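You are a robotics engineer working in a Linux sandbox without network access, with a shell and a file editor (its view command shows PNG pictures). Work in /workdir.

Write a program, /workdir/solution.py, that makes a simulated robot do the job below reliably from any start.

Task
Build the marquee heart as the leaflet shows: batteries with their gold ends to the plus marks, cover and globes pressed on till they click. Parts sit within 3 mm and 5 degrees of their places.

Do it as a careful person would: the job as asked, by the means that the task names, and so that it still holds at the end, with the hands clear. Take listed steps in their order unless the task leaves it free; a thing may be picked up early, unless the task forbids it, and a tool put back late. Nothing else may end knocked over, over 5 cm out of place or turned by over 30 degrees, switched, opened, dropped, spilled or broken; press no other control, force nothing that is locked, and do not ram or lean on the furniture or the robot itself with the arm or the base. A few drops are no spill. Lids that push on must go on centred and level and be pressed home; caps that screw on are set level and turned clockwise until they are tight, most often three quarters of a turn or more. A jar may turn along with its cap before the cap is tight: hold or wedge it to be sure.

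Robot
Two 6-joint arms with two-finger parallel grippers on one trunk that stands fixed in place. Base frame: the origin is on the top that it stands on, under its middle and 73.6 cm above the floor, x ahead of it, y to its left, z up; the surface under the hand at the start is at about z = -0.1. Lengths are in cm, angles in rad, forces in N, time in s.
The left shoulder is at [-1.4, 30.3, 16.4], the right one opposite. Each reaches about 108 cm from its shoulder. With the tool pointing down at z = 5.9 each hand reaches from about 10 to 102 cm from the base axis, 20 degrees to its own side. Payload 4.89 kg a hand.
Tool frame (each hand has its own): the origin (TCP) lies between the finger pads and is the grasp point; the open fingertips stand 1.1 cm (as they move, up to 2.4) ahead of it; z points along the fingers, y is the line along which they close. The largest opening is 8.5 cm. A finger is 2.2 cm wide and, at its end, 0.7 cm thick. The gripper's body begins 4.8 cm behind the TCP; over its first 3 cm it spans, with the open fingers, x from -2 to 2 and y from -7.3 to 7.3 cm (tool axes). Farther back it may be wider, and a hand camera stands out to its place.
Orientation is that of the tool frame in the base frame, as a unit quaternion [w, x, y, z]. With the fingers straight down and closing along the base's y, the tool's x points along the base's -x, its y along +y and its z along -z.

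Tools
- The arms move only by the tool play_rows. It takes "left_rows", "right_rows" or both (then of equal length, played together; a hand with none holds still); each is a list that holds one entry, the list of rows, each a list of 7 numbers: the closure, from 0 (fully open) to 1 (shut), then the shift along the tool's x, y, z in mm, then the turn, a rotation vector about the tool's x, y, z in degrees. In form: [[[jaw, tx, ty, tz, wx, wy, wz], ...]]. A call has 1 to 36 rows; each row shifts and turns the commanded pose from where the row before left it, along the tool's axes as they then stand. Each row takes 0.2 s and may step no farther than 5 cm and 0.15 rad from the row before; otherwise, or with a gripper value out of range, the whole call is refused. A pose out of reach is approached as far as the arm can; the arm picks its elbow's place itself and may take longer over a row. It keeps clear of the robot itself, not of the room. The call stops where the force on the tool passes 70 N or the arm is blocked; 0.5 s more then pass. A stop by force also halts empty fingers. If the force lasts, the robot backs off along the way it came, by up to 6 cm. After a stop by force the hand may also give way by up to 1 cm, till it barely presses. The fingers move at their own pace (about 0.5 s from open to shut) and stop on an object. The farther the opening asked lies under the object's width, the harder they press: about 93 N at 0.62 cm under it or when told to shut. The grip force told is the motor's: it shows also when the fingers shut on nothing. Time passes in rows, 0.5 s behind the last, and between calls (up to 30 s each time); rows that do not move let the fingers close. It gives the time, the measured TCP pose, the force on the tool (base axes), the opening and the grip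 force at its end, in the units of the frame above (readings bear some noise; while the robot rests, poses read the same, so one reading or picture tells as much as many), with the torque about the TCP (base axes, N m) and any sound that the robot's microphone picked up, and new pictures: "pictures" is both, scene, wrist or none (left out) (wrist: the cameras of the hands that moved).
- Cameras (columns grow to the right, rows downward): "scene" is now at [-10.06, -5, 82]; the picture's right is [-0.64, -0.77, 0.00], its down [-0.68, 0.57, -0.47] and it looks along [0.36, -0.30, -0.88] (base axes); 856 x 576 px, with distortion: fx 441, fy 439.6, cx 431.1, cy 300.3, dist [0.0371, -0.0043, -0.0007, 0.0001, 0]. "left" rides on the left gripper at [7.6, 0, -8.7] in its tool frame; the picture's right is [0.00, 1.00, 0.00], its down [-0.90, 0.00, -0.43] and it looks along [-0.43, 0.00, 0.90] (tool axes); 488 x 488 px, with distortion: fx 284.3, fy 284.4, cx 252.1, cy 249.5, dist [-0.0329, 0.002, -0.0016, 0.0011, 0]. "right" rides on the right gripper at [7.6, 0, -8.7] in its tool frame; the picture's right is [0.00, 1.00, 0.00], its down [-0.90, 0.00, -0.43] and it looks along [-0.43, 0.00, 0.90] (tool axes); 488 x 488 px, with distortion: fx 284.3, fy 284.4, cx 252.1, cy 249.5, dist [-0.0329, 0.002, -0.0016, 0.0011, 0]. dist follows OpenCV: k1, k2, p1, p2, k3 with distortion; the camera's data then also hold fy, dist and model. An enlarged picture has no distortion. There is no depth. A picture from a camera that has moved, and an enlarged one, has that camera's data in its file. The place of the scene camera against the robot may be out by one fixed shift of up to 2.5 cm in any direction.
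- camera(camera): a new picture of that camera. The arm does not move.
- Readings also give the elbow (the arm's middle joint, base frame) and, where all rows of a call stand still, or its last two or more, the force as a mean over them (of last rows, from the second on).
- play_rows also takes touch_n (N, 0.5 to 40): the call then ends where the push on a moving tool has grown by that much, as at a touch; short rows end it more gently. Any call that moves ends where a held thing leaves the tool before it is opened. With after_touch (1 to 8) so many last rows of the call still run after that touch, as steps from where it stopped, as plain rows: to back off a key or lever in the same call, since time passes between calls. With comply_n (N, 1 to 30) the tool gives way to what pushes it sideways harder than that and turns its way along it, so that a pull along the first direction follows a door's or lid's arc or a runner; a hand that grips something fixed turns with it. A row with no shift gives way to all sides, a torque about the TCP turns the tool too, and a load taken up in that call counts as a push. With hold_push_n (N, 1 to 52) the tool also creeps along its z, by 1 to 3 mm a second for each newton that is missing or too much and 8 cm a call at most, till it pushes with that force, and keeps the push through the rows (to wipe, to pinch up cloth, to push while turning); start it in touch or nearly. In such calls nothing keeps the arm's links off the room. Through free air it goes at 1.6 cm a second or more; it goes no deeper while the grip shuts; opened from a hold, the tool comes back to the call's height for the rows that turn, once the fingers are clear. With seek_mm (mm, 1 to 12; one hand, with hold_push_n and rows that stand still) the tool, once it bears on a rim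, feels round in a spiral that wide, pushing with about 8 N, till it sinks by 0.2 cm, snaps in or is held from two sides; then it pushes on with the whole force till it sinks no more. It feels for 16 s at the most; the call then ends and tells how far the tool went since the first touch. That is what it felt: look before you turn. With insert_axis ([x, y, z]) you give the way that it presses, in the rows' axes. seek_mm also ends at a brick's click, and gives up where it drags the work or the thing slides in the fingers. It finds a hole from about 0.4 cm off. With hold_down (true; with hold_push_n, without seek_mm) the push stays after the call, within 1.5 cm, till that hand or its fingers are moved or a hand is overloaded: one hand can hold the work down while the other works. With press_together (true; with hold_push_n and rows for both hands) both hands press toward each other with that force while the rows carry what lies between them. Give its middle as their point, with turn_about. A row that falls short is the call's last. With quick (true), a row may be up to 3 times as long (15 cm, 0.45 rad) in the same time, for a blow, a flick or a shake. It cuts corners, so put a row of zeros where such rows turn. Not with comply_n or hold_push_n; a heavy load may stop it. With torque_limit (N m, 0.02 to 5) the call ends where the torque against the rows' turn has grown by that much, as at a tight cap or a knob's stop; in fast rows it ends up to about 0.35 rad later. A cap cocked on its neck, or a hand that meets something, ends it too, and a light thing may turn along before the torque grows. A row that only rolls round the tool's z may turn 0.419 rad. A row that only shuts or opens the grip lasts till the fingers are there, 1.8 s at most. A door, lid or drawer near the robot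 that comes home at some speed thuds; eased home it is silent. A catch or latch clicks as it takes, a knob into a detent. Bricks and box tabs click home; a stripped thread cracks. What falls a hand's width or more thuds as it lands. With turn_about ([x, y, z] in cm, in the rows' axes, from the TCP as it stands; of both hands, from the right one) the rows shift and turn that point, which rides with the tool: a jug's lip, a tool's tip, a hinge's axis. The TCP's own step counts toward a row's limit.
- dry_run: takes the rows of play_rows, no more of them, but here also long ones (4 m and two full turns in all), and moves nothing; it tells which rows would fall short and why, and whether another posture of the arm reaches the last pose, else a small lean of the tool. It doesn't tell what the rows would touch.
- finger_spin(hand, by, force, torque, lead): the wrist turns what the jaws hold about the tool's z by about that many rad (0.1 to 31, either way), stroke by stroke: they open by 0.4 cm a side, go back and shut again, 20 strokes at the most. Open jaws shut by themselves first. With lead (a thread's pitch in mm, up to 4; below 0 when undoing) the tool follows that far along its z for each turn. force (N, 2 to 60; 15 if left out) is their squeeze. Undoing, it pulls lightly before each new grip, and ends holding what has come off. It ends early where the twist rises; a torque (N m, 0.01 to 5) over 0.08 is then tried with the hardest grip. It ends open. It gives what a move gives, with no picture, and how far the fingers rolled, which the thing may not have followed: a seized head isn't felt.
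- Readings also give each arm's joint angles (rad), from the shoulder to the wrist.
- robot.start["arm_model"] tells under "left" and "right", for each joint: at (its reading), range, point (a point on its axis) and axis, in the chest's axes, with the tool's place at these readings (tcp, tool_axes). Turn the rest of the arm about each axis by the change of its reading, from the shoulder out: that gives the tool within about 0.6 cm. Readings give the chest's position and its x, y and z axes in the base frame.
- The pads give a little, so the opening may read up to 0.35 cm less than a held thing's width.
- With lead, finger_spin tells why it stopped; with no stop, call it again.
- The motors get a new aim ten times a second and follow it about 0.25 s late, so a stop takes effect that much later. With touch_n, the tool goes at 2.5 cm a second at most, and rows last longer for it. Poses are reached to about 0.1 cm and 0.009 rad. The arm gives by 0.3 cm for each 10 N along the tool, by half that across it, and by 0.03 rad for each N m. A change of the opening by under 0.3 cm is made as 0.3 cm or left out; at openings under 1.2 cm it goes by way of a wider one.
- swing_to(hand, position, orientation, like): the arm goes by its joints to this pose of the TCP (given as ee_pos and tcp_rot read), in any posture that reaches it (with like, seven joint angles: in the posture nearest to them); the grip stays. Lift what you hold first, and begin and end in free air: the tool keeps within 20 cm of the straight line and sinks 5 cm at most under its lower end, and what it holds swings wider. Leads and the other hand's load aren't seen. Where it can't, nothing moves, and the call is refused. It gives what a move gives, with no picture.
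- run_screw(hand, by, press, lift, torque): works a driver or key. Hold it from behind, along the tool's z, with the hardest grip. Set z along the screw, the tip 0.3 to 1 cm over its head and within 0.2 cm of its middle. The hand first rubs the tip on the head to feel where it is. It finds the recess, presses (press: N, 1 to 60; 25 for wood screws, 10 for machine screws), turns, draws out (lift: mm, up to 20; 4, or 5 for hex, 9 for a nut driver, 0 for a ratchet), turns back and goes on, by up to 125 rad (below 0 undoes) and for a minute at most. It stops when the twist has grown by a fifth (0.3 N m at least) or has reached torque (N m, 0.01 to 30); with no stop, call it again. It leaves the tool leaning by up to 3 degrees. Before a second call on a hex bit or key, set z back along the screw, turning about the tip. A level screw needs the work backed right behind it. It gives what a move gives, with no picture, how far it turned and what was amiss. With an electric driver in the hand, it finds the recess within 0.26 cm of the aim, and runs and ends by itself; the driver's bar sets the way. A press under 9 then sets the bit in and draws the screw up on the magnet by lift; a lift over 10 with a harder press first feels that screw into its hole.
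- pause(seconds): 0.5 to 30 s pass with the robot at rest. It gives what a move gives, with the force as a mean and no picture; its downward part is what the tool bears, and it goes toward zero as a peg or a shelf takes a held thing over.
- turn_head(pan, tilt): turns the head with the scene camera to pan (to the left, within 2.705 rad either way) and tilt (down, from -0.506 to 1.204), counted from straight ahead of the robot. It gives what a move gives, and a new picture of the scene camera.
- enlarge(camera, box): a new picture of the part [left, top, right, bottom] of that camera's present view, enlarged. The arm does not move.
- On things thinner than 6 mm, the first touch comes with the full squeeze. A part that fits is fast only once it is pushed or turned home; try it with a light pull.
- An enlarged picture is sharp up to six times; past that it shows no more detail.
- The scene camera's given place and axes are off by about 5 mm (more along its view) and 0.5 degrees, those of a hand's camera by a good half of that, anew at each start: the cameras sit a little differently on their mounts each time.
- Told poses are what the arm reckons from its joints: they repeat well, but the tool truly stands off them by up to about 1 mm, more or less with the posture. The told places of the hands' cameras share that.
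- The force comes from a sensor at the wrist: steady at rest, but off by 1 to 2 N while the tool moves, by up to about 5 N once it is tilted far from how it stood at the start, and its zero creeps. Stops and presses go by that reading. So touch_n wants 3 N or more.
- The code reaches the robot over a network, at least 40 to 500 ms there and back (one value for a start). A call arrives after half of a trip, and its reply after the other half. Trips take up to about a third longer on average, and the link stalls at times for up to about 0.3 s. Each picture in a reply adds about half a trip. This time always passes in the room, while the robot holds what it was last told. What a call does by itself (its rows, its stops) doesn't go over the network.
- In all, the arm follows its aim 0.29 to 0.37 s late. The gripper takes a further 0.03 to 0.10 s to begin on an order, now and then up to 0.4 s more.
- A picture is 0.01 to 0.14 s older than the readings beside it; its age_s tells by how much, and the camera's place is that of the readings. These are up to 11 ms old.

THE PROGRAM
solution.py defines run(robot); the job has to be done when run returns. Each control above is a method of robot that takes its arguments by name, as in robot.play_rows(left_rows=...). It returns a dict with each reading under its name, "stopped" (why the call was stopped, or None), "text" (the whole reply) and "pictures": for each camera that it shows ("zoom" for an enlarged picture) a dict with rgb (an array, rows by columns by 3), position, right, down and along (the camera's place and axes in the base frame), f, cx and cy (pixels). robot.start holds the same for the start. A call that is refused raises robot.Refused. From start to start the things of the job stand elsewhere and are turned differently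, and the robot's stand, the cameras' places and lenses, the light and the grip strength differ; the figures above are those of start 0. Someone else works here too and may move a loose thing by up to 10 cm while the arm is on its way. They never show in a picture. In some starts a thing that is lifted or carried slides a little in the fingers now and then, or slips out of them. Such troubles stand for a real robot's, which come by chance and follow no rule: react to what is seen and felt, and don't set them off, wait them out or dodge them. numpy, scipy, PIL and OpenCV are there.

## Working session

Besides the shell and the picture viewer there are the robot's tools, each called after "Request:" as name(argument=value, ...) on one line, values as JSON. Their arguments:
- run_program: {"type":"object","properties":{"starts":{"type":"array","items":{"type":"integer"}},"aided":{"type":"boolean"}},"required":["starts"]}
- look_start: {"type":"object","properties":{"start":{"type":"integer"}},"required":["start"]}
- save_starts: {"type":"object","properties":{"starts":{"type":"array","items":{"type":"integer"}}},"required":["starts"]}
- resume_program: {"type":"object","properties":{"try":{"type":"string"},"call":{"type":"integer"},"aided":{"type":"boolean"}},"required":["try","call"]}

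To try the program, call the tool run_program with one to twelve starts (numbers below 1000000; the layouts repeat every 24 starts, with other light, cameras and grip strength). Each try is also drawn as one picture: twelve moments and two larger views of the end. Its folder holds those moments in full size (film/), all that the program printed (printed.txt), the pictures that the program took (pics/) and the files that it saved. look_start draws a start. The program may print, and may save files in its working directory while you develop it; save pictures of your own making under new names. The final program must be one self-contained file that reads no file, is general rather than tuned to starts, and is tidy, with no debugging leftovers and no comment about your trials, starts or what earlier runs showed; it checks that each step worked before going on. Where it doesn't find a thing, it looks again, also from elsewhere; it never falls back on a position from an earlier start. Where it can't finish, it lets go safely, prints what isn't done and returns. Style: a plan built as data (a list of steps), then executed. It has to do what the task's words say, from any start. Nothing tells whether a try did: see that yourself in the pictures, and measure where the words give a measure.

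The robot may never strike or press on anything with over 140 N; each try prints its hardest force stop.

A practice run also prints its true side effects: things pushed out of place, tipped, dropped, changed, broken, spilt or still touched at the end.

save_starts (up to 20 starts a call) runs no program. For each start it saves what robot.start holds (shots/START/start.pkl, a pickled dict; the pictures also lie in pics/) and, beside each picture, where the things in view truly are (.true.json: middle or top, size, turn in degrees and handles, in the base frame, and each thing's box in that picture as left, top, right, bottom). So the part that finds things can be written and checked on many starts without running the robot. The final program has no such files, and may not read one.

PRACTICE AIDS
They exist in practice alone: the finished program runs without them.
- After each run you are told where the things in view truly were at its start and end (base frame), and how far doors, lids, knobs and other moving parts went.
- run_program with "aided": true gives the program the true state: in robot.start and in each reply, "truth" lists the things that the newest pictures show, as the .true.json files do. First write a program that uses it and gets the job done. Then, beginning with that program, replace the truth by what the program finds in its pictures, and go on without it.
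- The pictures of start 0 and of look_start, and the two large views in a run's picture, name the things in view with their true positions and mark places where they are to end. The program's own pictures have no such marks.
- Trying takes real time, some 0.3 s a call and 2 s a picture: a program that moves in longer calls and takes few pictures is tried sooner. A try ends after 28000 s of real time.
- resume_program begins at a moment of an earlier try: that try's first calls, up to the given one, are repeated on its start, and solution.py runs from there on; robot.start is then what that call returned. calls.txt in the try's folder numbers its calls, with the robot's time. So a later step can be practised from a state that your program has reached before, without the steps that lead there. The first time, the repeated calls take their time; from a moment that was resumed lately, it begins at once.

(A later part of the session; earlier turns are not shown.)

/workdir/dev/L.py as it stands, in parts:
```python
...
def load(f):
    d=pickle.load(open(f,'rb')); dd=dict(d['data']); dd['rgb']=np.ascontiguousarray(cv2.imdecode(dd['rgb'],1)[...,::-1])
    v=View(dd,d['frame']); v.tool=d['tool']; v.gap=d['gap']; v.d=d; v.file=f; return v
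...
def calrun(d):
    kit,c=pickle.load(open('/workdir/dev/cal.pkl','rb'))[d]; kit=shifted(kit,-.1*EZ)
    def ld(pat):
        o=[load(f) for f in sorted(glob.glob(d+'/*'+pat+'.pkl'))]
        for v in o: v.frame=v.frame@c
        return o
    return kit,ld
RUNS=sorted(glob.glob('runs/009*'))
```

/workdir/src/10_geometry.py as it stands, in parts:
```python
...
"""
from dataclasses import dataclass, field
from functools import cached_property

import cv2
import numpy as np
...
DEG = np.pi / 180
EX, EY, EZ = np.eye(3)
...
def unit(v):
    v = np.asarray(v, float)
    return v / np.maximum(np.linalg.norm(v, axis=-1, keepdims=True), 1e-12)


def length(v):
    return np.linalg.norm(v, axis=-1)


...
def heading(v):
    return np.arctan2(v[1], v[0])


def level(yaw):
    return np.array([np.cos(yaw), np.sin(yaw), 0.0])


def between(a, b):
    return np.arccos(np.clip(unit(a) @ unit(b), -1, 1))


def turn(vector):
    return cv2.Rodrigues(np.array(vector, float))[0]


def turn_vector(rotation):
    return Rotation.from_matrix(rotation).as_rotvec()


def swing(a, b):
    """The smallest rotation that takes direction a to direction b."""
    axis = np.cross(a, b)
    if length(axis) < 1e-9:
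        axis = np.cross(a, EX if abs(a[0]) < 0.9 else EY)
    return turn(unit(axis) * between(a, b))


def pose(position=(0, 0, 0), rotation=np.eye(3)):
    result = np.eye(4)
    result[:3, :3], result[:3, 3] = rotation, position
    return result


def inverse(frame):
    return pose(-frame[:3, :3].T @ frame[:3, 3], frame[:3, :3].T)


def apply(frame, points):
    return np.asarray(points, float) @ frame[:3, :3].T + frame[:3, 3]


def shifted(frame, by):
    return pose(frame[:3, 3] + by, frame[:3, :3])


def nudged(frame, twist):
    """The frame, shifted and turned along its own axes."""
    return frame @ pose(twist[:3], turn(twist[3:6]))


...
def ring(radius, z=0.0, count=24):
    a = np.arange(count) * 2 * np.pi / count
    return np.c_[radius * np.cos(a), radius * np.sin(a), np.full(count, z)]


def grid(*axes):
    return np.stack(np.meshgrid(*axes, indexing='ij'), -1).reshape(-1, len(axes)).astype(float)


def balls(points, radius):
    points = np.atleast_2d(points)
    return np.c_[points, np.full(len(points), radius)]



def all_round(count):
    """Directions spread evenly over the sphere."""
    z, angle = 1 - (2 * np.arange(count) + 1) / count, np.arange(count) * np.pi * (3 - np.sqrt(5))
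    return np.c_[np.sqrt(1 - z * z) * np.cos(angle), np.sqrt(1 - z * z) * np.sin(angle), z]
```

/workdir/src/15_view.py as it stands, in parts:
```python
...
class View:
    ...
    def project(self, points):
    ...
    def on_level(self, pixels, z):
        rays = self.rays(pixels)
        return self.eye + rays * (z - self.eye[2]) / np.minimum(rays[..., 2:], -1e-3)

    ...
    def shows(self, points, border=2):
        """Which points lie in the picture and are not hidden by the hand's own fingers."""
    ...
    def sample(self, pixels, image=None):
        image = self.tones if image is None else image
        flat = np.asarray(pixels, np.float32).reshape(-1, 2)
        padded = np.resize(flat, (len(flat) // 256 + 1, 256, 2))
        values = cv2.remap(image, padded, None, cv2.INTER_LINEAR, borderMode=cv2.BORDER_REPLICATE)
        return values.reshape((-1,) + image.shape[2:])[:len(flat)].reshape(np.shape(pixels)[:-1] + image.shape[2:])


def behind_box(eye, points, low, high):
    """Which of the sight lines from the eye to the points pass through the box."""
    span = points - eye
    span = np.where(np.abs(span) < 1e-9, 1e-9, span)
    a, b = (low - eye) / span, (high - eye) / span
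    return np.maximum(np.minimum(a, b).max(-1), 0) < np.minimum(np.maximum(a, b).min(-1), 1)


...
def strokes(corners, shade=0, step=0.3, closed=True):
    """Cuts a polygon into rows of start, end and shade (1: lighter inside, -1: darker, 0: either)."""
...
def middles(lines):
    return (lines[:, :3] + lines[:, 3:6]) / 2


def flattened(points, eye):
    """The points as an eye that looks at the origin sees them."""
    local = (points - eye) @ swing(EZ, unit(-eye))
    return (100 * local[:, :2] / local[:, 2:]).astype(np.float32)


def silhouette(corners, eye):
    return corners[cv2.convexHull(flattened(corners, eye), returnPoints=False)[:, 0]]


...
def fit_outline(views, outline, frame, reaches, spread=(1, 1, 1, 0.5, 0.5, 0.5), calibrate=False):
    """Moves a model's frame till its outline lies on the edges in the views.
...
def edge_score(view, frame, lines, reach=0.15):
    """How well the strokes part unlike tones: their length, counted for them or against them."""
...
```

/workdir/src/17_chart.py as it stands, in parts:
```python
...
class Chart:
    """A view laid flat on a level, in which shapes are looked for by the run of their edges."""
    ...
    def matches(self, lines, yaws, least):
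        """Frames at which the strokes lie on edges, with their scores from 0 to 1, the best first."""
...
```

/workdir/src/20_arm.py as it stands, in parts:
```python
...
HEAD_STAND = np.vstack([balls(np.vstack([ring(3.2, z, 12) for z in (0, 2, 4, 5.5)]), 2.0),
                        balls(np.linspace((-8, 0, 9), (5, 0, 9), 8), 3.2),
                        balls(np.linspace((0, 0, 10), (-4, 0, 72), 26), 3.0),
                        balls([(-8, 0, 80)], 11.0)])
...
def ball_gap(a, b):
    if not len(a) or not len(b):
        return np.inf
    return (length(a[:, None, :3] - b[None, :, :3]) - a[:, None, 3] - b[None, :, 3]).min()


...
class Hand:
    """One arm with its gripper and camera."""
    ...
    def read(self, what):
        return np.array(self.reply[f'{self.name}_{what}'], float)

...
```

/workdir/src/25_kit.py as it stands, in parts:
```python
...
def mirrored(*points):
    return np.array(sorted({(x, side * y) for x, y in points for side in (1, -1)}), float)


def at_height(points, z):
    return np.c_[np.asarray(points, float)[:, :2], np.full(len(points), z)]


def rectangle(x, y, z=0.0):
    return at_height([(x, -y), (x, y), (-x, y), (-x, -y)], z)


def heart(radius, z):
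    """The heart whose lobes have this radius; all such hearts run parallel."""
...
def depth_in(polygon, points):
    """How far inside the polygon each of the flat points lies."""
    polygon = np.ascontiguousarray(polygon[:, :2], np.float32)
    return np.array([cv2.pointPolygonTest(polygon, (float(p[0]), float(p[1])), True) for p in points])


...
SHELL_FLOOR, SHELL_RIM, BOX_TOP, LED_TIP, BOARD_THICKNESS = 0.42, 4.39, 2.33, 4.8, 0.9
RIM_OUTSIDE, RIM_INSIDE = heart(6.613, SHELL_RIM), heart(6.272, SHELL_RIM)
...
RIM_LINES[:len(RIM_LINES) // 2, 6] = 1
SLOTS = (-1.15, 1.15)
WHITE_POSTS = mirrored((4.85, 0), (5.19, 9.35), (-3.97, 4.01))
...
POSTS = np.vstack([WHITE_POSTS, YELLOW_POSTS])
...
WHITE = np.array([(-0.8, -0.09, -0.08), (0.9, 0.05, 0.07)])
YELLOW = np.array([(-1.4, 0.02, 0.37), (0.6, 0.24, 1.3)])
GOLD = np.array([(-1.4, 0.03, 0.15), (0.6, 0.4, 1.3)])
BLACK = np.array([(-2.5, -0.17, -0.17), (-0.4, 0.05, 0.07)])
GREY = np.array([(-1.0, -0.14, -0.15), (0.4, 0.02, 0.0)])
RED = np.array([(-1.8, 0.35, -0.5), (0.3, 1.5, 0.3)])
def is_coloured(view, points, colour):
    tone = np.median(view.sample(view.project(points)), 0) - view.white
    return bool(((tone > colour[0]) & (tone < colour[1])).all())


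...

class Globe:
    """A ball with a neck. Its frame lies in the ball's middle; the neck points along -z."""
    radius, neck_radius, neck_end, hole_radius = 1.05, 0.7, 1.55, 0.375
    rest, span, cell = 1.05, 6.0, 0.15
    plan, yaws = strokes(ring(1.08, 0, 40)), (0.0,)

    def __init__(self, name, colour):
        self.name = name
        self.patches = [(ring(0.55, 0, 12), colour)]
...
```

View /workdir/pics/a.png

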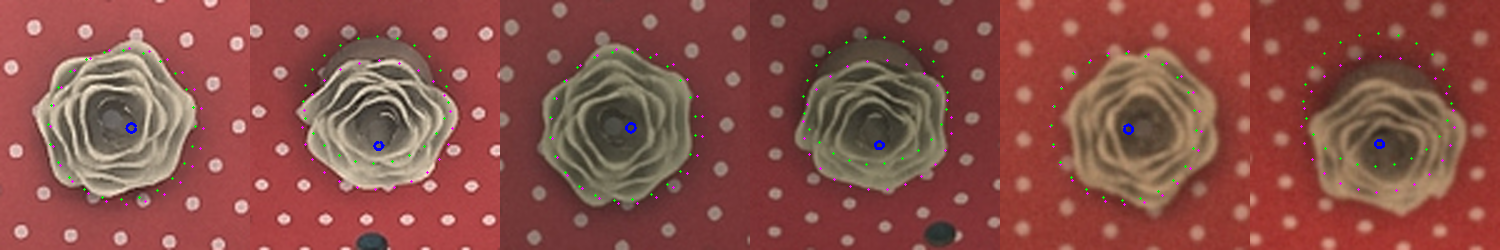

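```bash
cd /workdir && python3 - <<'E'
p='src/25_kit.py'; s=open(p).read()
i=s.index('class Globe:')
s=s[:i]+'''class Kind:
    """What is known of one kind of part.

    plan, yaws, cell and patches tell how it looks from above, and rest how high its frame lies
    then. span is the width of a close picture of it. body covers it with balls, and foot holds
    the points that it can rest on. It is gripped at grip_point, with the fingertips down to
    grip_depth under that. It is lowered into its seat from entry cm above.
    """
    cell, grip_point, clicks = 0.15, np.zeros(3), False

    def guesses(self, views, frame):
        """Poses to start a fit from, given a frame found from above."""
        return [shifted(frame, z * EZ) for z in (0, 0.7, -0.7)]

    def seatings(self, seat, held):
        """The poses, all alike, in which it can take its seat."""
        return [seat]

    def skew(self, frame, seat):
        return min(length(turn_vector(frame[:3, :3].T @ s[:3, :3])) for s in self.seatings(seat, None))

    def unrest(self, rotation):
        """How far it is from a stable and handy way of lying."""
        return between(rotation[:, 2], EZ)


class Globe(Kind):
    """A ball with a neck. Its frame lies in the ball's middle; the neck points along -z."""
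    radius, neck_radius, neck_end, hole_radius = 1.05, 0.7, 1.55, 0.375
    rest, span, grip_depth, entry, clicks = 1.05, 6.0, 0.87, 2.2, True
    plan, yaws = strokes(ring(1.08, 0, 40)), (0.0,)
    body = np.array([(0, 0, 0, 1.05), (0, 0, -1.0, 0.8)])
    foot = np.vstack([radius * all_round(200), ring(neck_radius, -neck_end)])

    def __init__(self, name, colour):
        self.name = name
        self.patches = [(ring(0.55, 0, 12), colour)]

    def limb(self, eye):
        near = self.radius ** 2 / length(eye)
        return ring(np.sqrt(self.radius ** 2 - near ** 2), near, 36) @ swing(EZ, unit(eye)).T

    def outline(self, eye):
        limb = self.limb(eye)
        neck = silhouette(np.vstack([ring(self.neck_radius, z) for z in (-0.75, -self.neck_end)]), eye)
        lines = []
        for own, other in ((limb, neck), (neck, limb)):
            cut = strokes(own, step=0.15)
            lines.append(cut[depth_in(flattened(other, eye), flattened(middles(cut), eye)) < -0.3])
        if unit(eye + self.neck_end * EZ)[2] < -0.35:
            lines.append(strokes(ring(self.hole_radius, -self.neck_end, 16)[::-1], -1))
        return np.vstack(lines)

    def guesses(self, views, frame):
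        ball, _ = fit_outline(views, lambda eye: strokes(self.limb(eye)), frame, (0.5, 0.3, 0.15))
        frames = [pose(ball[:3, 3], swing(EZ, axis)) for axis in all_round(120)]
        scores = [sum(edge_score(view, f, self.outline(apply(inverse(f), view.eye))) for view in views)
                  for f in frames]
        return [frames[k] for k in np.argsort(scores)[:-5:-1]]

    def pinches(self, frame):
        """Ways to grip it: the closing direction, the width, the approach, the best lean and a cost."""
        axis = frame[:3, 2]
        for k in range(24):
            across = level(heading(axis) + k * 15 * DEG)
            neck = abs(across @ axis) * self.neck_end + length(np.cross(across, axis)) * self.neck_radius
            lean = np.arctan2(axis @ np.cross(across, EZ), axis[2]) % (2 * np.pi)
            lean = min(lean, 50 * DEG) if lean < 200 * DEG else 0.0
            left = between(-axis, turn(lean * across) @ -EZ)
            yield across, 2 * max(self.radius, neck), -EZ, lean, left + 2 * max(neck - self.radius, 0)

    def seatings(self, seat, held):
        return [nudged(seat, (0, 0, 0, 0, 0, k * 15 * DEG)) for k in range(24)]

    def skew(self, frame, seat):
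        return between(frame[:3, 2], seat[:3, 2])

    def unrest(self, rotation):
        tilt = between(rotation[:, 2], EZ)
        return min(2 * tilt, abs(tilt - np.pi / 2) + 4 * DEG)


class Battery(Kind):
    """Its frame lies in its middle, with x toward the gold end."""
    name = 'battery'
    radius, half, band = 0.715, 2.405, 0.79
    rest, span, grip_depth, entry = 0.72, 9.0, 0.48, 2.6
    plan, yaws = strokes(rectangle(2.42, 0.74), step=0.15), np.arange(48) * 7.5 * DEG
    patches = [(grid((1.2, 1.6, 2), (-0.4, 0, 0.4), [0]), GOLD), (grid((0, -1, -2), (-0.4, 0, 0.4), [0]), BLACK)]
    body = balls(np.linspace(-1.85 * EX, 1.85 * EX, 9), radius)
    girth = np.roll(ring(radius, 0, 32), 1, axis=1)
    foot = np.vstack([girth - half * EX, girth + half * EX])

    def outline(self, eye):
        band = strokes(self.girth + self.band * EX)
        return np.vstack([strokes(silhouette(self.foot, eye), step=0.2),
                          band[unit(middles(band)[:, 1:]) @ unit(eye)[1:] > 0.4]])

    def guesses(self, views, frame):
        return [nudged(frame, (0, 0, 0, 0, tilt * DEG, 0)) for tilt in (0, 18, -18)]

    def pinches(self, frame):
        axis = frame[:3, 0]
        across = unit(np.cross(EZ, axis))
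        for side in (1, -1):
            yield side * across, 2 * self.radius, np.cross(across, axis), 0.0, 0.0
            yield side * unit(axis * (1, 1, 0)), 2 * self.half, -EZ, 0.0, 1.5

    def seatings(self, seat, held):
        fingers = held[2, :3]
        return [nudged(seat, (0, 0, 0, np.arctan2(-fingers[1], -fingers[2]), 0, 0))]

    def skew(self, frame, seat):
        return between(frame[:3, 0], seat[:3, 0])

    def unrest(self, rotation):
        return abs(np.arcsin(rotation[2, 0]))


class Cover(Kind):
    """Its frame lies in the middle of its top, with y along its length."""
    name = 'cover'
    half = np.array([2.59, 3.25])
    rest, span, grip_depth, entry, clicks = 1.0, 11.0, 0.3, 1.8, True
    grip_point = -0.5 * EZ
    plan, yaws = strokes(rectangle(*half), step=0.15), np.arange(36) * 5 * DEG
    patches = [(grid((-1.8, 0, 1.8), [y], [0]), GREY) for y in (-2.4, 2.4)]
    body = balls(grid(np.linspace(-2.15, 2.15, 6), np.linspace(-2.8, 2.8, 7), [-0.5]), 0.5)
    foot = np.vstack([rectangle(*half), rectangle(*half, -1.0)])

    def outline(self, eye):
        return strokes(rectangle(*self.half))

    def pinches(self, frame):
        for side in (1, -1):
            for k, cost in ((1, 0.0), (0, 0.3)):
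                yield side * frame[:3, k], 2 * self.half[k], -frame[:3, 2], 0.0, cost

    def seatings(self, seat, held):
        return [seat, nudged(seat, (0, 0, 0, 0, 0, np.pi))]


class Face(Kind):
    """Its frame lies on its top, under the rose by which it is gripped."""
    name = 'face'
    rose_width = 3.4
    rest, span, cell, grip_depth, entry = 1.0, 29.0, 0.45, 1.0, 2.4
    grip_point = 1.3 * EZ
    foot = heart(6.175, 0)
    plan, yaws = strokes(foot, step=0.5), np.arange(90) * 4 * DEG
    patches = [(ring(2, 0, 12) + (x, y, 0), RED) for x, y in ((-5, 0), (3, 6), (3, -6))]
    holes = np.vstack([strokes(ring(0.41, 0, 10) + (x, y, 0)) for x, y in POSTS])
    body = np.vstack([balls(middles(strokes(heart(5.9, -0.2), step=0.4))[::4], 0.3),
                      balls(ring(0.8, 1.2, 8), 1.1)])

    def outline(self, eye):
        return np.vstack([self.plan, self.holes])

    def pinches(self, frame):
        for k in range(12):
            yield frame[:3, :3] @ level(k * 30 * DEG), self.rose_width, -frame[:3, 2], 0.0, 0.0


WHITE_GLOBE, YELLOW_GLOBE = Globe('white globe', WHITE), Globe('yellow globe', YELLOW)
BATTERY, COVER, FACE = Battery(), Cover(), Face()
KINDS = (FACE, COVER, BATTERY, WHITE_GLOBE, YELLOW_GLOBE)


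def fit_part(kind, views, guesses, spread=(1, 1, 1, 0.5, 0.5, 0.5)):
    """The pose in which a part fits the views best, and the share of its outline that was found."""
    reaches = kind.span * np.array([0.06, 0.04, 0.02, 0.012, 0.012])
    return max((fit_outline(views, kind.outline, guess, reaches, spread) for guess in guesses),
               key=lambda fit: fit[1])


def has_its_colours(kind, view, frame):
    return all(is_coloured(view, apply(frame, points), colour) for points, colour in kind.patches)

'''
open(p,'w').write(s)

p='src/10_geometry.py'; s=open(p).read()
s=s.replace("def all_round(count):",'''def carried(frame, body):
    """A set of balls, given in the frame's axes, in the axes that the frame is given in."""
    return np.c_[apply(frame, body[:, :3]), body[:, 3]]


def all_round(count):''')
open(p,'w').write(s)
E
cat > src/30_bench.py <<'E'
# ---------------------------------------------------------------- the workplace

def fixtures():
    """The shell, the pegs and rails of its board, and the walls round it, as balls in the kit's frame."""
    wall = middles(strokes(heart(6.44, 0), step=0.4))[::2]
    along_box = np.linspace(-2.1, 2.1, 9)
    return np.vstack(
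        [balls(at_height(wall, z), 0.25) for z in np.linspace(0.6, SHELL_RIM - 0.25, 5)]
        + [balls(at_height(POSTS, z), r) for z, r in ((1, 0.65), (1.9, 0.65), (2.8, 0.65), (3.9, 0.3), (4.5, 0.3))]
        + [balls(grid(along_box, (-2.78, 2.78), (1.4, BOX_TOP - 0.2)), 0.2),
           balls(grid(along_box, (-1.6, 1.6), [1.05]), 0.2),
           balls(grid((1, 8), -17.8 - 5.2 * np.arange(5), [0.2]), 0.38),
           balls(grid((-6.55, -8.45, -11.55, -13.45), (-17.7, -21.3), [0.4]), 0.4),
           balls(at_height(mirrored((3.5, 12.6), (-6.5, 5.8), (10.7, 5.4)), 0.7), 0.6),
           balls(grid(np.linspace(-3.3, 5.5, 10), (25.3, 34.7), [0.4]), 0.5),
           balls(grid([40], np.arange(-72, 97, 8), np.arange(0, 72, 8)), 6.0),
           balls(grid(np.arange(-16, 40, 8), [103], np.arange(0, 72, 8)), 6.0)])


FIXTURES = fixtures()
BOARD, TABLE = np.array([(-17, -42), (15, 42)]), np.array([(-56, -59), (34, 60)])
BASE_PLATE = np.array([10.0, 10.0, 1.2])
LEAFLET_SLOPE, LEAFLET_HALF = 60 * DEG, np.array([14.9, 21.0])
LEAFLET_LINES = strokes(rectangle(*LEAFLET_HALF), step=1.0)
LEAFLET_BODY = np.vstack([balls(grid(np.linspace(-13.4, 14, 16), np.linspace(-20.2, 20.2, 22), [-0.8]), 1.1),
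                          balls(grid(np.linspace(-2, 10, 4), (-18.5, 18.5), (-4, -8)), 2.8)])


def within(box, points, margin=0.0):
    return ((points[..., :2] > box[0] - margin) & (points[..., :2] < box[1] + margin)).all(-1)


@dataclass(eq=False)
class Part:
    kind: Kind
    frame: np.ndarray
    measured: bool = False
    failures: int = 0

    @property
    def position(self):
        return self.frame[:3, 3]

    @property
    def body(self):
        return carried(self.frame, self.kind.body) + (0, 0, 0, 0 if self.measured else 0.25)


class Bench:
    """What the robot knows of its workplace."""

    def __init__(self, robot):
        self.left, self.right = self.hands = [Hand(robot, name, self) for name in ('left', 'right')]
        self.kit = self.leaflet = None
        self.loose, self.fitted = [], []

    def other(self, hand):
        return self.left if hand is self.right else self.right

    def is_fitted(self, kind):
        return any(part.kind is kind for part in self.fitted)

    def floor(self, points):
        """The height of what lies under each point: table, board, shell, face or an arm's base plate."""
        points = np.atleast_2d(points)
        if self.kit is None:
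            return np.full(len(points), 15.0)
        local = apply(inverse(self.kit), points)
        z = np.where(within(BOARD, local, 0.15), 0.0, -BOARD_THICKNESS)
        for hand in self.hands:
            on_plate = (np.abs(points - hand.linkage.shoulder)[:, :2] < BASE_PLATE[:2] + 0.15).all(1)
            z[on_plate] = BASE_PLATE[2] - BOARD_THICKNESS
        near = np.flatnonzero(length(local[:, :2]) < 13.5)
        z[near[depth_in(RIM_INSIDE, local[near]) > 0]] = FACE_TOP if self.is_fitted(FACE) else SHELL_FLOOR
        return self.kit[2, 3] + z

    def furniture(self):
        """Balls that cover all that stands fast."""
        if self.kit is None:
            return HEAD_STAND
        return np.vstack([HEAD_STAND, carried(self.kit, FIXTURES), carried(self.leaflet, LEAFLET_BODY),
                          *(part.body for part in self.fitted)])

    def clutter(self, but=None):
        return np.vstack([np.zeros((0, 4))] + [part.body for part in self.loose if part is not but])

    def obstacles(self, hand):
        return np.vstack([self.furniture(), self.other(hand).outline(), self.clutter()])

    def in_sight(self, eye, target):
        """Whether nothing that stands fast, and neither arm's base, hides the target."""
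        bases = [balls(np.linspace(hand.linkage.shoulder * (1, 1, 0), hand.linkage.shoulder + 4 * EZ, 6), 7.0)
                 for hand in self.hands]
        line = target + np.arange(1.8, length(eye - target), 0.8)[:, None] * unit(eye - target)
        return ball_gap(balls(line, 0.7), np.vstack([self.furniture(), *bases])) > 0

    def on_leaflet(self, eye, point):
        sheet = np.append(LEAFLET_HALF, 0.1)
        eye, point = apply(inverse(self.leaflet), [eye, point])
        return bool(behind_box(eye, point + 0.04 * (point - eye), -sheet, sheet))

    def sightings(self, view, kinds=KINDS, least=0.45):
        """The loose parts that a view shows."""
        found, charts = [], {}
        levels = (-0.3, FACE_TOP) if self.is_fitted(FACE) else (-0.3,)
        for kind, z in product(kinds, levels):
            key = (round(self.kit[2, 3] + z + max(kind.rest, 1.05), 1), kind.cell)
            charts[key] = charts.get(key) or Chart(view, *key)
            for frame, _ in charts[key].matches(kind.plan, kind.yaws, least):
                if not view.shows(frame[:3, 3], 6) or not has_its_colours(kind, view, frame):
                    continue
                height = self.floor(frame[:3, 3])[0] + kind.rest
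                part = Part(kind, pose(view.on_level(view.project(frame[:3, 3]), height), frame[:3, :3]))
                if (abs(height - frame[2, 3]) < 2 and within(TABLE, apply(inverse(self.kit), part.position))
                        and not self.on_leaflet(view.eye, part.position)
                        and not any(hides(other, part, view.eye) for other in found + self.fitted)):
                    found.append(part)
        return found

    def note(self, parts):
        """Adds sightings to the list of loose parts; one that lies where a like part is known is that part."""
        for part in parts:
            known = [old for old in self.loose if old.kind is part.kind and old not in parts
                     and length(old.position - part.position) < part.kind.span / 4]
            for old in known:
                self.loose.remove(old)
                part.failures = max(part.failures, old.failures)
            self.loose.append(part)


def hides(first, second, eye):
    """Whether the second part's middle lies on the same line of sight as some of the first part."""
    body = carried(first.frame, first.kind.body)
    return bool((length(np.cross(body[:, :3] - eye, unit(second.position - eye))) < body[:, 3] + 0.1).any())

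E
python3 - <<'E'
p='/workdir/src/10_geometry.py'; s=open(p).read()
s=s.replace("from dataclasses import dataclass, field\nfrom functools import cached_property\n","from dataclasses import dataclass\nfrom functools import cached_property\nfrom itertools import product\n")
open(p,'w').write(s)
p='/workdir/src/25_kit.py'; s=open(p).read()
s=s.replace("SLOTS = (-1.15, 1.15)","BATTERY_AXIS, COVER_TOP, FACE_TOP, GLOBE_MIDDLE = 1.38, 2.5, 3.6, 5.2\nSLOTS = (-1.15, 1.15)")
open(p,'w').write(s)
E
cat > dev/t.py <<'E'
from L import *
import time
class R: pass
for d in RUNS:
    s=d.split('start')[1]; R.start=pickle.load(open(f'shots/{s}/start.pkl','rb'))
    kit,ld=calrun(d); th=list(pickle.load(open(d+'/things.pkl','rb')).values())
    B=Bench(R); B.kit=kit
    v=load(glob.glob(d+'/*high.pkl')[0]); t0=time.time()
    ms=Chart(v,SHELL_RIM+.4,.45).matches(strokes(RIM_OUTSIDE,step=.5),np.arange(-45,46,3)*DEG,.3)
    f,sh=fit_outline([v],open_shell_outline,shifted(ms[0][0],-SHELL_RIM*EZ),(1,.6,.4),(1,1,1,.003,.003,.1))
    print(s,'shell',[round(m[1],2) for m in ms[:3]],round(sh,2),f[:3,3]-kit[:3,3],end=' ')
    l=[t for t in th if 'leaflet' in t['name']][0]; c=apply(inverse(kit),l['centre'])
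    vs=ld('high')+ld('shell')
    g=[kit@pose((24,y,12.3),turn(-LEAFLET_SLOPE*EY)) for y in np.arange(-8,9,2)]
    fits=[fit_outline(vs,lambda e:LEAFLET_LINES,x,(1.3,.6,.3),(.3,2,.3,.01,.002,.01)) for x in g]
    B.leaflet,sh=max(fits,key=lambda f:f[1]); print('leaf',round(sh,2),apply(inverse(kit),B.leaflet[:3,3])-c)
    v=ld('shell')[0]; white=np.median(v.sample(v.project(apply(kit,grid((-1,1,3),(-6,5,6),[.42])))),0)
    t0=time.time()
    for v in ld('survey')+ld('shell'):
        v.white=white; B.note(B.sightings(v))
    left=[t for t in th if t['name'].split()[-1] in('globe','battery','cover','face')]
    for p in B.loose:
        m=[t for t in left if t['name'].split()[-1]==p.kind.name.split()[-1] and length(t['centre'][:2]-p.position[:2])<1.2]
        if m: left.remove(m[0])
        else: print('   false',p.kind.name,apply(inverse(kit),p.position))
    for t in left: print('   miss',t['name'],apply(inverse(kit),t['centre']))
print(time.time()-t0)
E
python3 dev/t.py
```

```text
0 shell [0.94, 0.49, 0.44] 0.57 [ 0.13 -0.02 -0.4 ] leaf 0.99 [-2.24 -0.09  0.22]
   false white globe [ 5.05 -0.43  1.46]
   false white globe [-0.17 -8.57  1.46]
   false white globe [ 8.04 -5.14  1.46]
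   false white globe [ 5.46 -9.94  1.46]
   false cover [-32.64  -3.63   1.33]
   false cover [-4.67 -0.07  1.42]
   false white globe [0.25 8.19 1.48]
   false white globe [-3.81  4.07  1.48]
   false white globe [-4.05 -4.14  1.47]
   false white globe [-8.18  0.07  1.48]
   false white globe [-1.71 -4.19  1.47]
1 shell [0.91, 0.5, 0.47] 0.53 [-0.07 -0.24 -0.51] leaf 1.0 [-2.34 -0.17  0.38]
   false white globe [ 0.25 -8.61  1.48]
   false white globe [ 8.06 -5.14  1.42]
   false white globe [ 5.12 -0.24  1.44]
   false white globe [ 5.7  -9.17  1.44]
   false white globe [-1.73 -4.18  1.49]
   false white globe [0.22 8.19 1.46]
   false white globe [-3.9   4.11  1.49]
   false white globe [-8.17  0.16  1.52]
   false white globe [-3.93 -4.1   1.5 ]
   miss battery [-18.02 -37.02   0.43]
10 shell [0.93, 0.52, 0.5] 0.45 [ 0.42 -0.19 -0.69] leaf 0.91 [-3.58  0.97  0.68]
   false white globe [ 7.97 -5.13  1.49]
   false white globe [ 4.94 -0.35  1.48]
   false white globe [-6.06 -5.94  1.05]
   false white globe [ 5.41 -9.29  1.49]
   false cover [-5.54 -0.06  1.41]
   false yellow globe [-25.14 -15.79   0.14]
   false white globe [-3.82  4.04  1.46]
   false white globe [0.34 8.23 1.46]
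   false white globe [-3.94 -4.3   1.47]
   false white globe [-1.75 -4.11  1.47]
   false white globe [-8.27 -0.15  1.46]
   false white globe [ 0.24 -8.17  1.48]
   false yellow globe [ 12.71 -21.99   1.09]
   miss battery [-24.32 -14.35  -0.17]
   miss battery [ 12.9  -20.28   0.78]
13 shell [0.92, 0.75, 0.5] 0.57 [ 0.46 -0.26  0.51] leaf 0.83 [ -4.03 -11.46   0.57]
   false white globe [ 0.21 -8.59  1.48]
   false white globe [ 8.02 -5.06  1.48]
   false white globe [-3.92  4.22  1.47]
   false white globe [0.32 8.36 1.46]
   false white globe [-4.01 -4.14  1.47]
   false white globe [-8.14 -0.06  1.47]
   false white globe [-1.67 -4.11  1.47]
   false white globe [ 4.92 -0.09  1.47]
   false yellow globe [ -4.58 -15.11   1.07]
   miss battery [ -2.72 -15.04   0.76]
16 shell [0.92, 0.55, 0.51] 0.48 [ 0.05  0.09 -0.25] leaf 0.97 [-3.87 -7.97  0.37]
   false white globe [ 5.09 -0.32  1.47]
   false white globe [ 8.03 -5.25  1.48]
   false white globe [ 5.55 -9.73  1.47]
   false white globe [-1.5  -4.82  1.47]
   false cover [-26.94 -51.83   1.27]
   false cover [-5.28 -0.06  1.42]
   false white globe [-8.93  2.35  1.04]
   false cover [-0.03  0.01  1.42]
   false white globe [0.21 8.21 1.47]
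   false white globe [-3.86  4.22  1.47]
   false white globe [ 0.17 -8.2   1.47]
   false white globe [-8.23  0.1   1.46]
   false white globe [-3.96 -4.27  1.47]
   false yellow globe [12.42 -6.75  1.06]
   false yellow globe [-16.67 -20.03   1.03]
   miss battery [13.01 -5.22  0.79]
18 shell [0.94, 0.43, 0.4] 0.58 [-0.08 -0.24 -0.21] leaf 0.84 [-3.45 -5.91  0.44]
   false white globe [ 8.17 -5.    1.48]
   false white globe [ 5.19 -0.14  1.47]
   false white globe [ 5.64 -9.23  1.48]
   false white globe [-9.08  2.29  1.04]
   false yellow globe [-30.2  -18.75   0.15]
   false white globe [0.26 8.2  1.46]
   false white globe [-3.77  4.27  1.47]
   false white globe [-3.97 -4.14  1.47]
   false white globe [-8.22  0.15  1.47]
   miss battery [-30.77 -17.11  -0.14]
2 shell [0.92, 0.49, 0.49] 0.5 [ 0.18 -0.09  0.28] leaf 0.76 [-2.41 -5.93  0.26]
   false white globe [ 8.15 -5.29  1.46]
   false white globe [ 5.07 -0.44  1.47]
   false white globe [ 5.53 -9.75  1.45]
   false yellow globe [-25.8  -22.63   0.12]
   false white globe [-3.78  4.24  1.48]
   false white globe [ 0.21 -8.17  1.46]
   false white globe [-8.13  0.09  1.47]
   false white globe [0.27 8.27 1.48]
   false white globe [-4.1  -3.95  1.46]
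   false white globe [-1.77 -4.17  1.46]
   false yellow globe [ -6.93 -14.63   1.03]
   miss battery [ -5.24 -14.95   0.72]
   miss battery [-24.71 -21.27  -0.19]
3 shell [0.93, 0.48, 0.47] 0.56 [-0.15 -0.23 -0.28] leaf 1.0 [-2.27  0.05  0.25]
   false white globe [ 7.99 -5.15  1.47]
   false white globe [ 5.43 -9.21  1.47]
   false white globe [ 5.01 -0.26  1.47]
   false cover [-23.38 -57.3    1.3 ]
   false white globe [-19.27 -57.17   0.15]
   false white globe [-9.1   2.42  1.05]
   false yellow globe [-13.88 -38.64   1.05]
   false cover [ 0.03 -0.02  1.42]
   false white globe [0.19 8.32 1.47]
   false white globe [-3.99 -4.04  1.47]
   false white globe [ 0.17 -8.21  1.47]
   false white globe [-8.16  0.14  1.47]
   false white globe [-3.98  4.3   1.47]
   false white globe [-1.65 -4.08  1.47]
   miss battery [-12.47 -37.68   0.74]
4 shell [0.94, 0.46, 0.44] 0.61 [-0.24  0.04  0.11] leaf 0.82 [-3.84  0.79  0.59]
   false white globe [ 8.12 -5.16  1.45]
   false white globe [ 5.03 -0.35  1.46]
   false white globe [-3.89  4.06  1.48]
   false white globe [0.26 8.28 1.47]
   false white globe [-3.97 -4.17  1.48]
   false white globe [-1.62 -4.17  1.47]
   false white globe [ 0.24 -8.17  1.47]
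   false yellow globe [ -5.19 -21.88   1.05]
   miss battery [ -3.55 -21.45   0.6 ]
5 shell [0.86, 0.52, 0.48] 0.58 [ 0.06 -0.44  0.3 ] leaf 0.91 [-2.8  -0.34 -0.66]
   false white globe [-0.17 -8.73  1.47]
   false white globe [ 5.14 -0.3   1.46]
   false white globe [ 8.15 -5.33  1.45]
   false white globe [ 5.52 -9.33  1.45]
   false white globe [-8.87  2.13  1.07]
   false white globe [0.38 8.16 1.47]
   false white globe [-3.72  4.18  1.48]
   false white globe [-3.85 -4.2   1.48]
   false white globe [-1.64 -4.13  1.47]
   false white globe [-8.13 -0.07  1.49]
7 shell [0.94, 0.47, 0.44] 0.59 [-0.22 -0.16  0.83] leaf 0.82 [-4.51  1.35  0.57]
   false white globe [ 7.91 -5.12  1.49]
   false white globe [ 4.85 -0.54  1.48]
   false white globe [ 5.24 -9.78  1.5 ]
   false cover [-6.57  2.15  1.4 ]
   false white globe [-1.94  6.07  1.45]
   false white globe [0.2  8.22 1.45]
   false white globe [-3.98  4.02  1.45]
   false white globe [-3.98 -4.21  1.47]
   false white globe [-8.19  0.12  1.45]
   false white globe [-1.63 -4.15  1.47]
8 shell [0.93, 0.61, 0.6] 0.49 [-0.38 -0.08 -0.08] leaf 1.0 [-2.33 -0.1   0.34]
   false white globe [-8.02 -0.64  1.46]
   false white globe [ 5.02 -0.29  1.48]
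   false white globe [-6.16 -5.81  1.05]
   false yellow globe [-13.81 -34.9    1.06]
   false white globe [-1.71 -4.1   1.47]
   false white globe [0.29 8.23 1.46]
   false white globe [ 0.11 -8.17  1.48]
   false white globe [-10.56   0.16   1.45]
   false white globe [-3.89  4.21  1.46]
   false white globe [-3.91 -4.28  1.47]
   false yellow globe [ -7.26 -21.18   1.06]
   miss battery [-14.32 -33.32   0.57]
   miss battery [ -7.43 -19.51   0.57]
8.29469633102417
```

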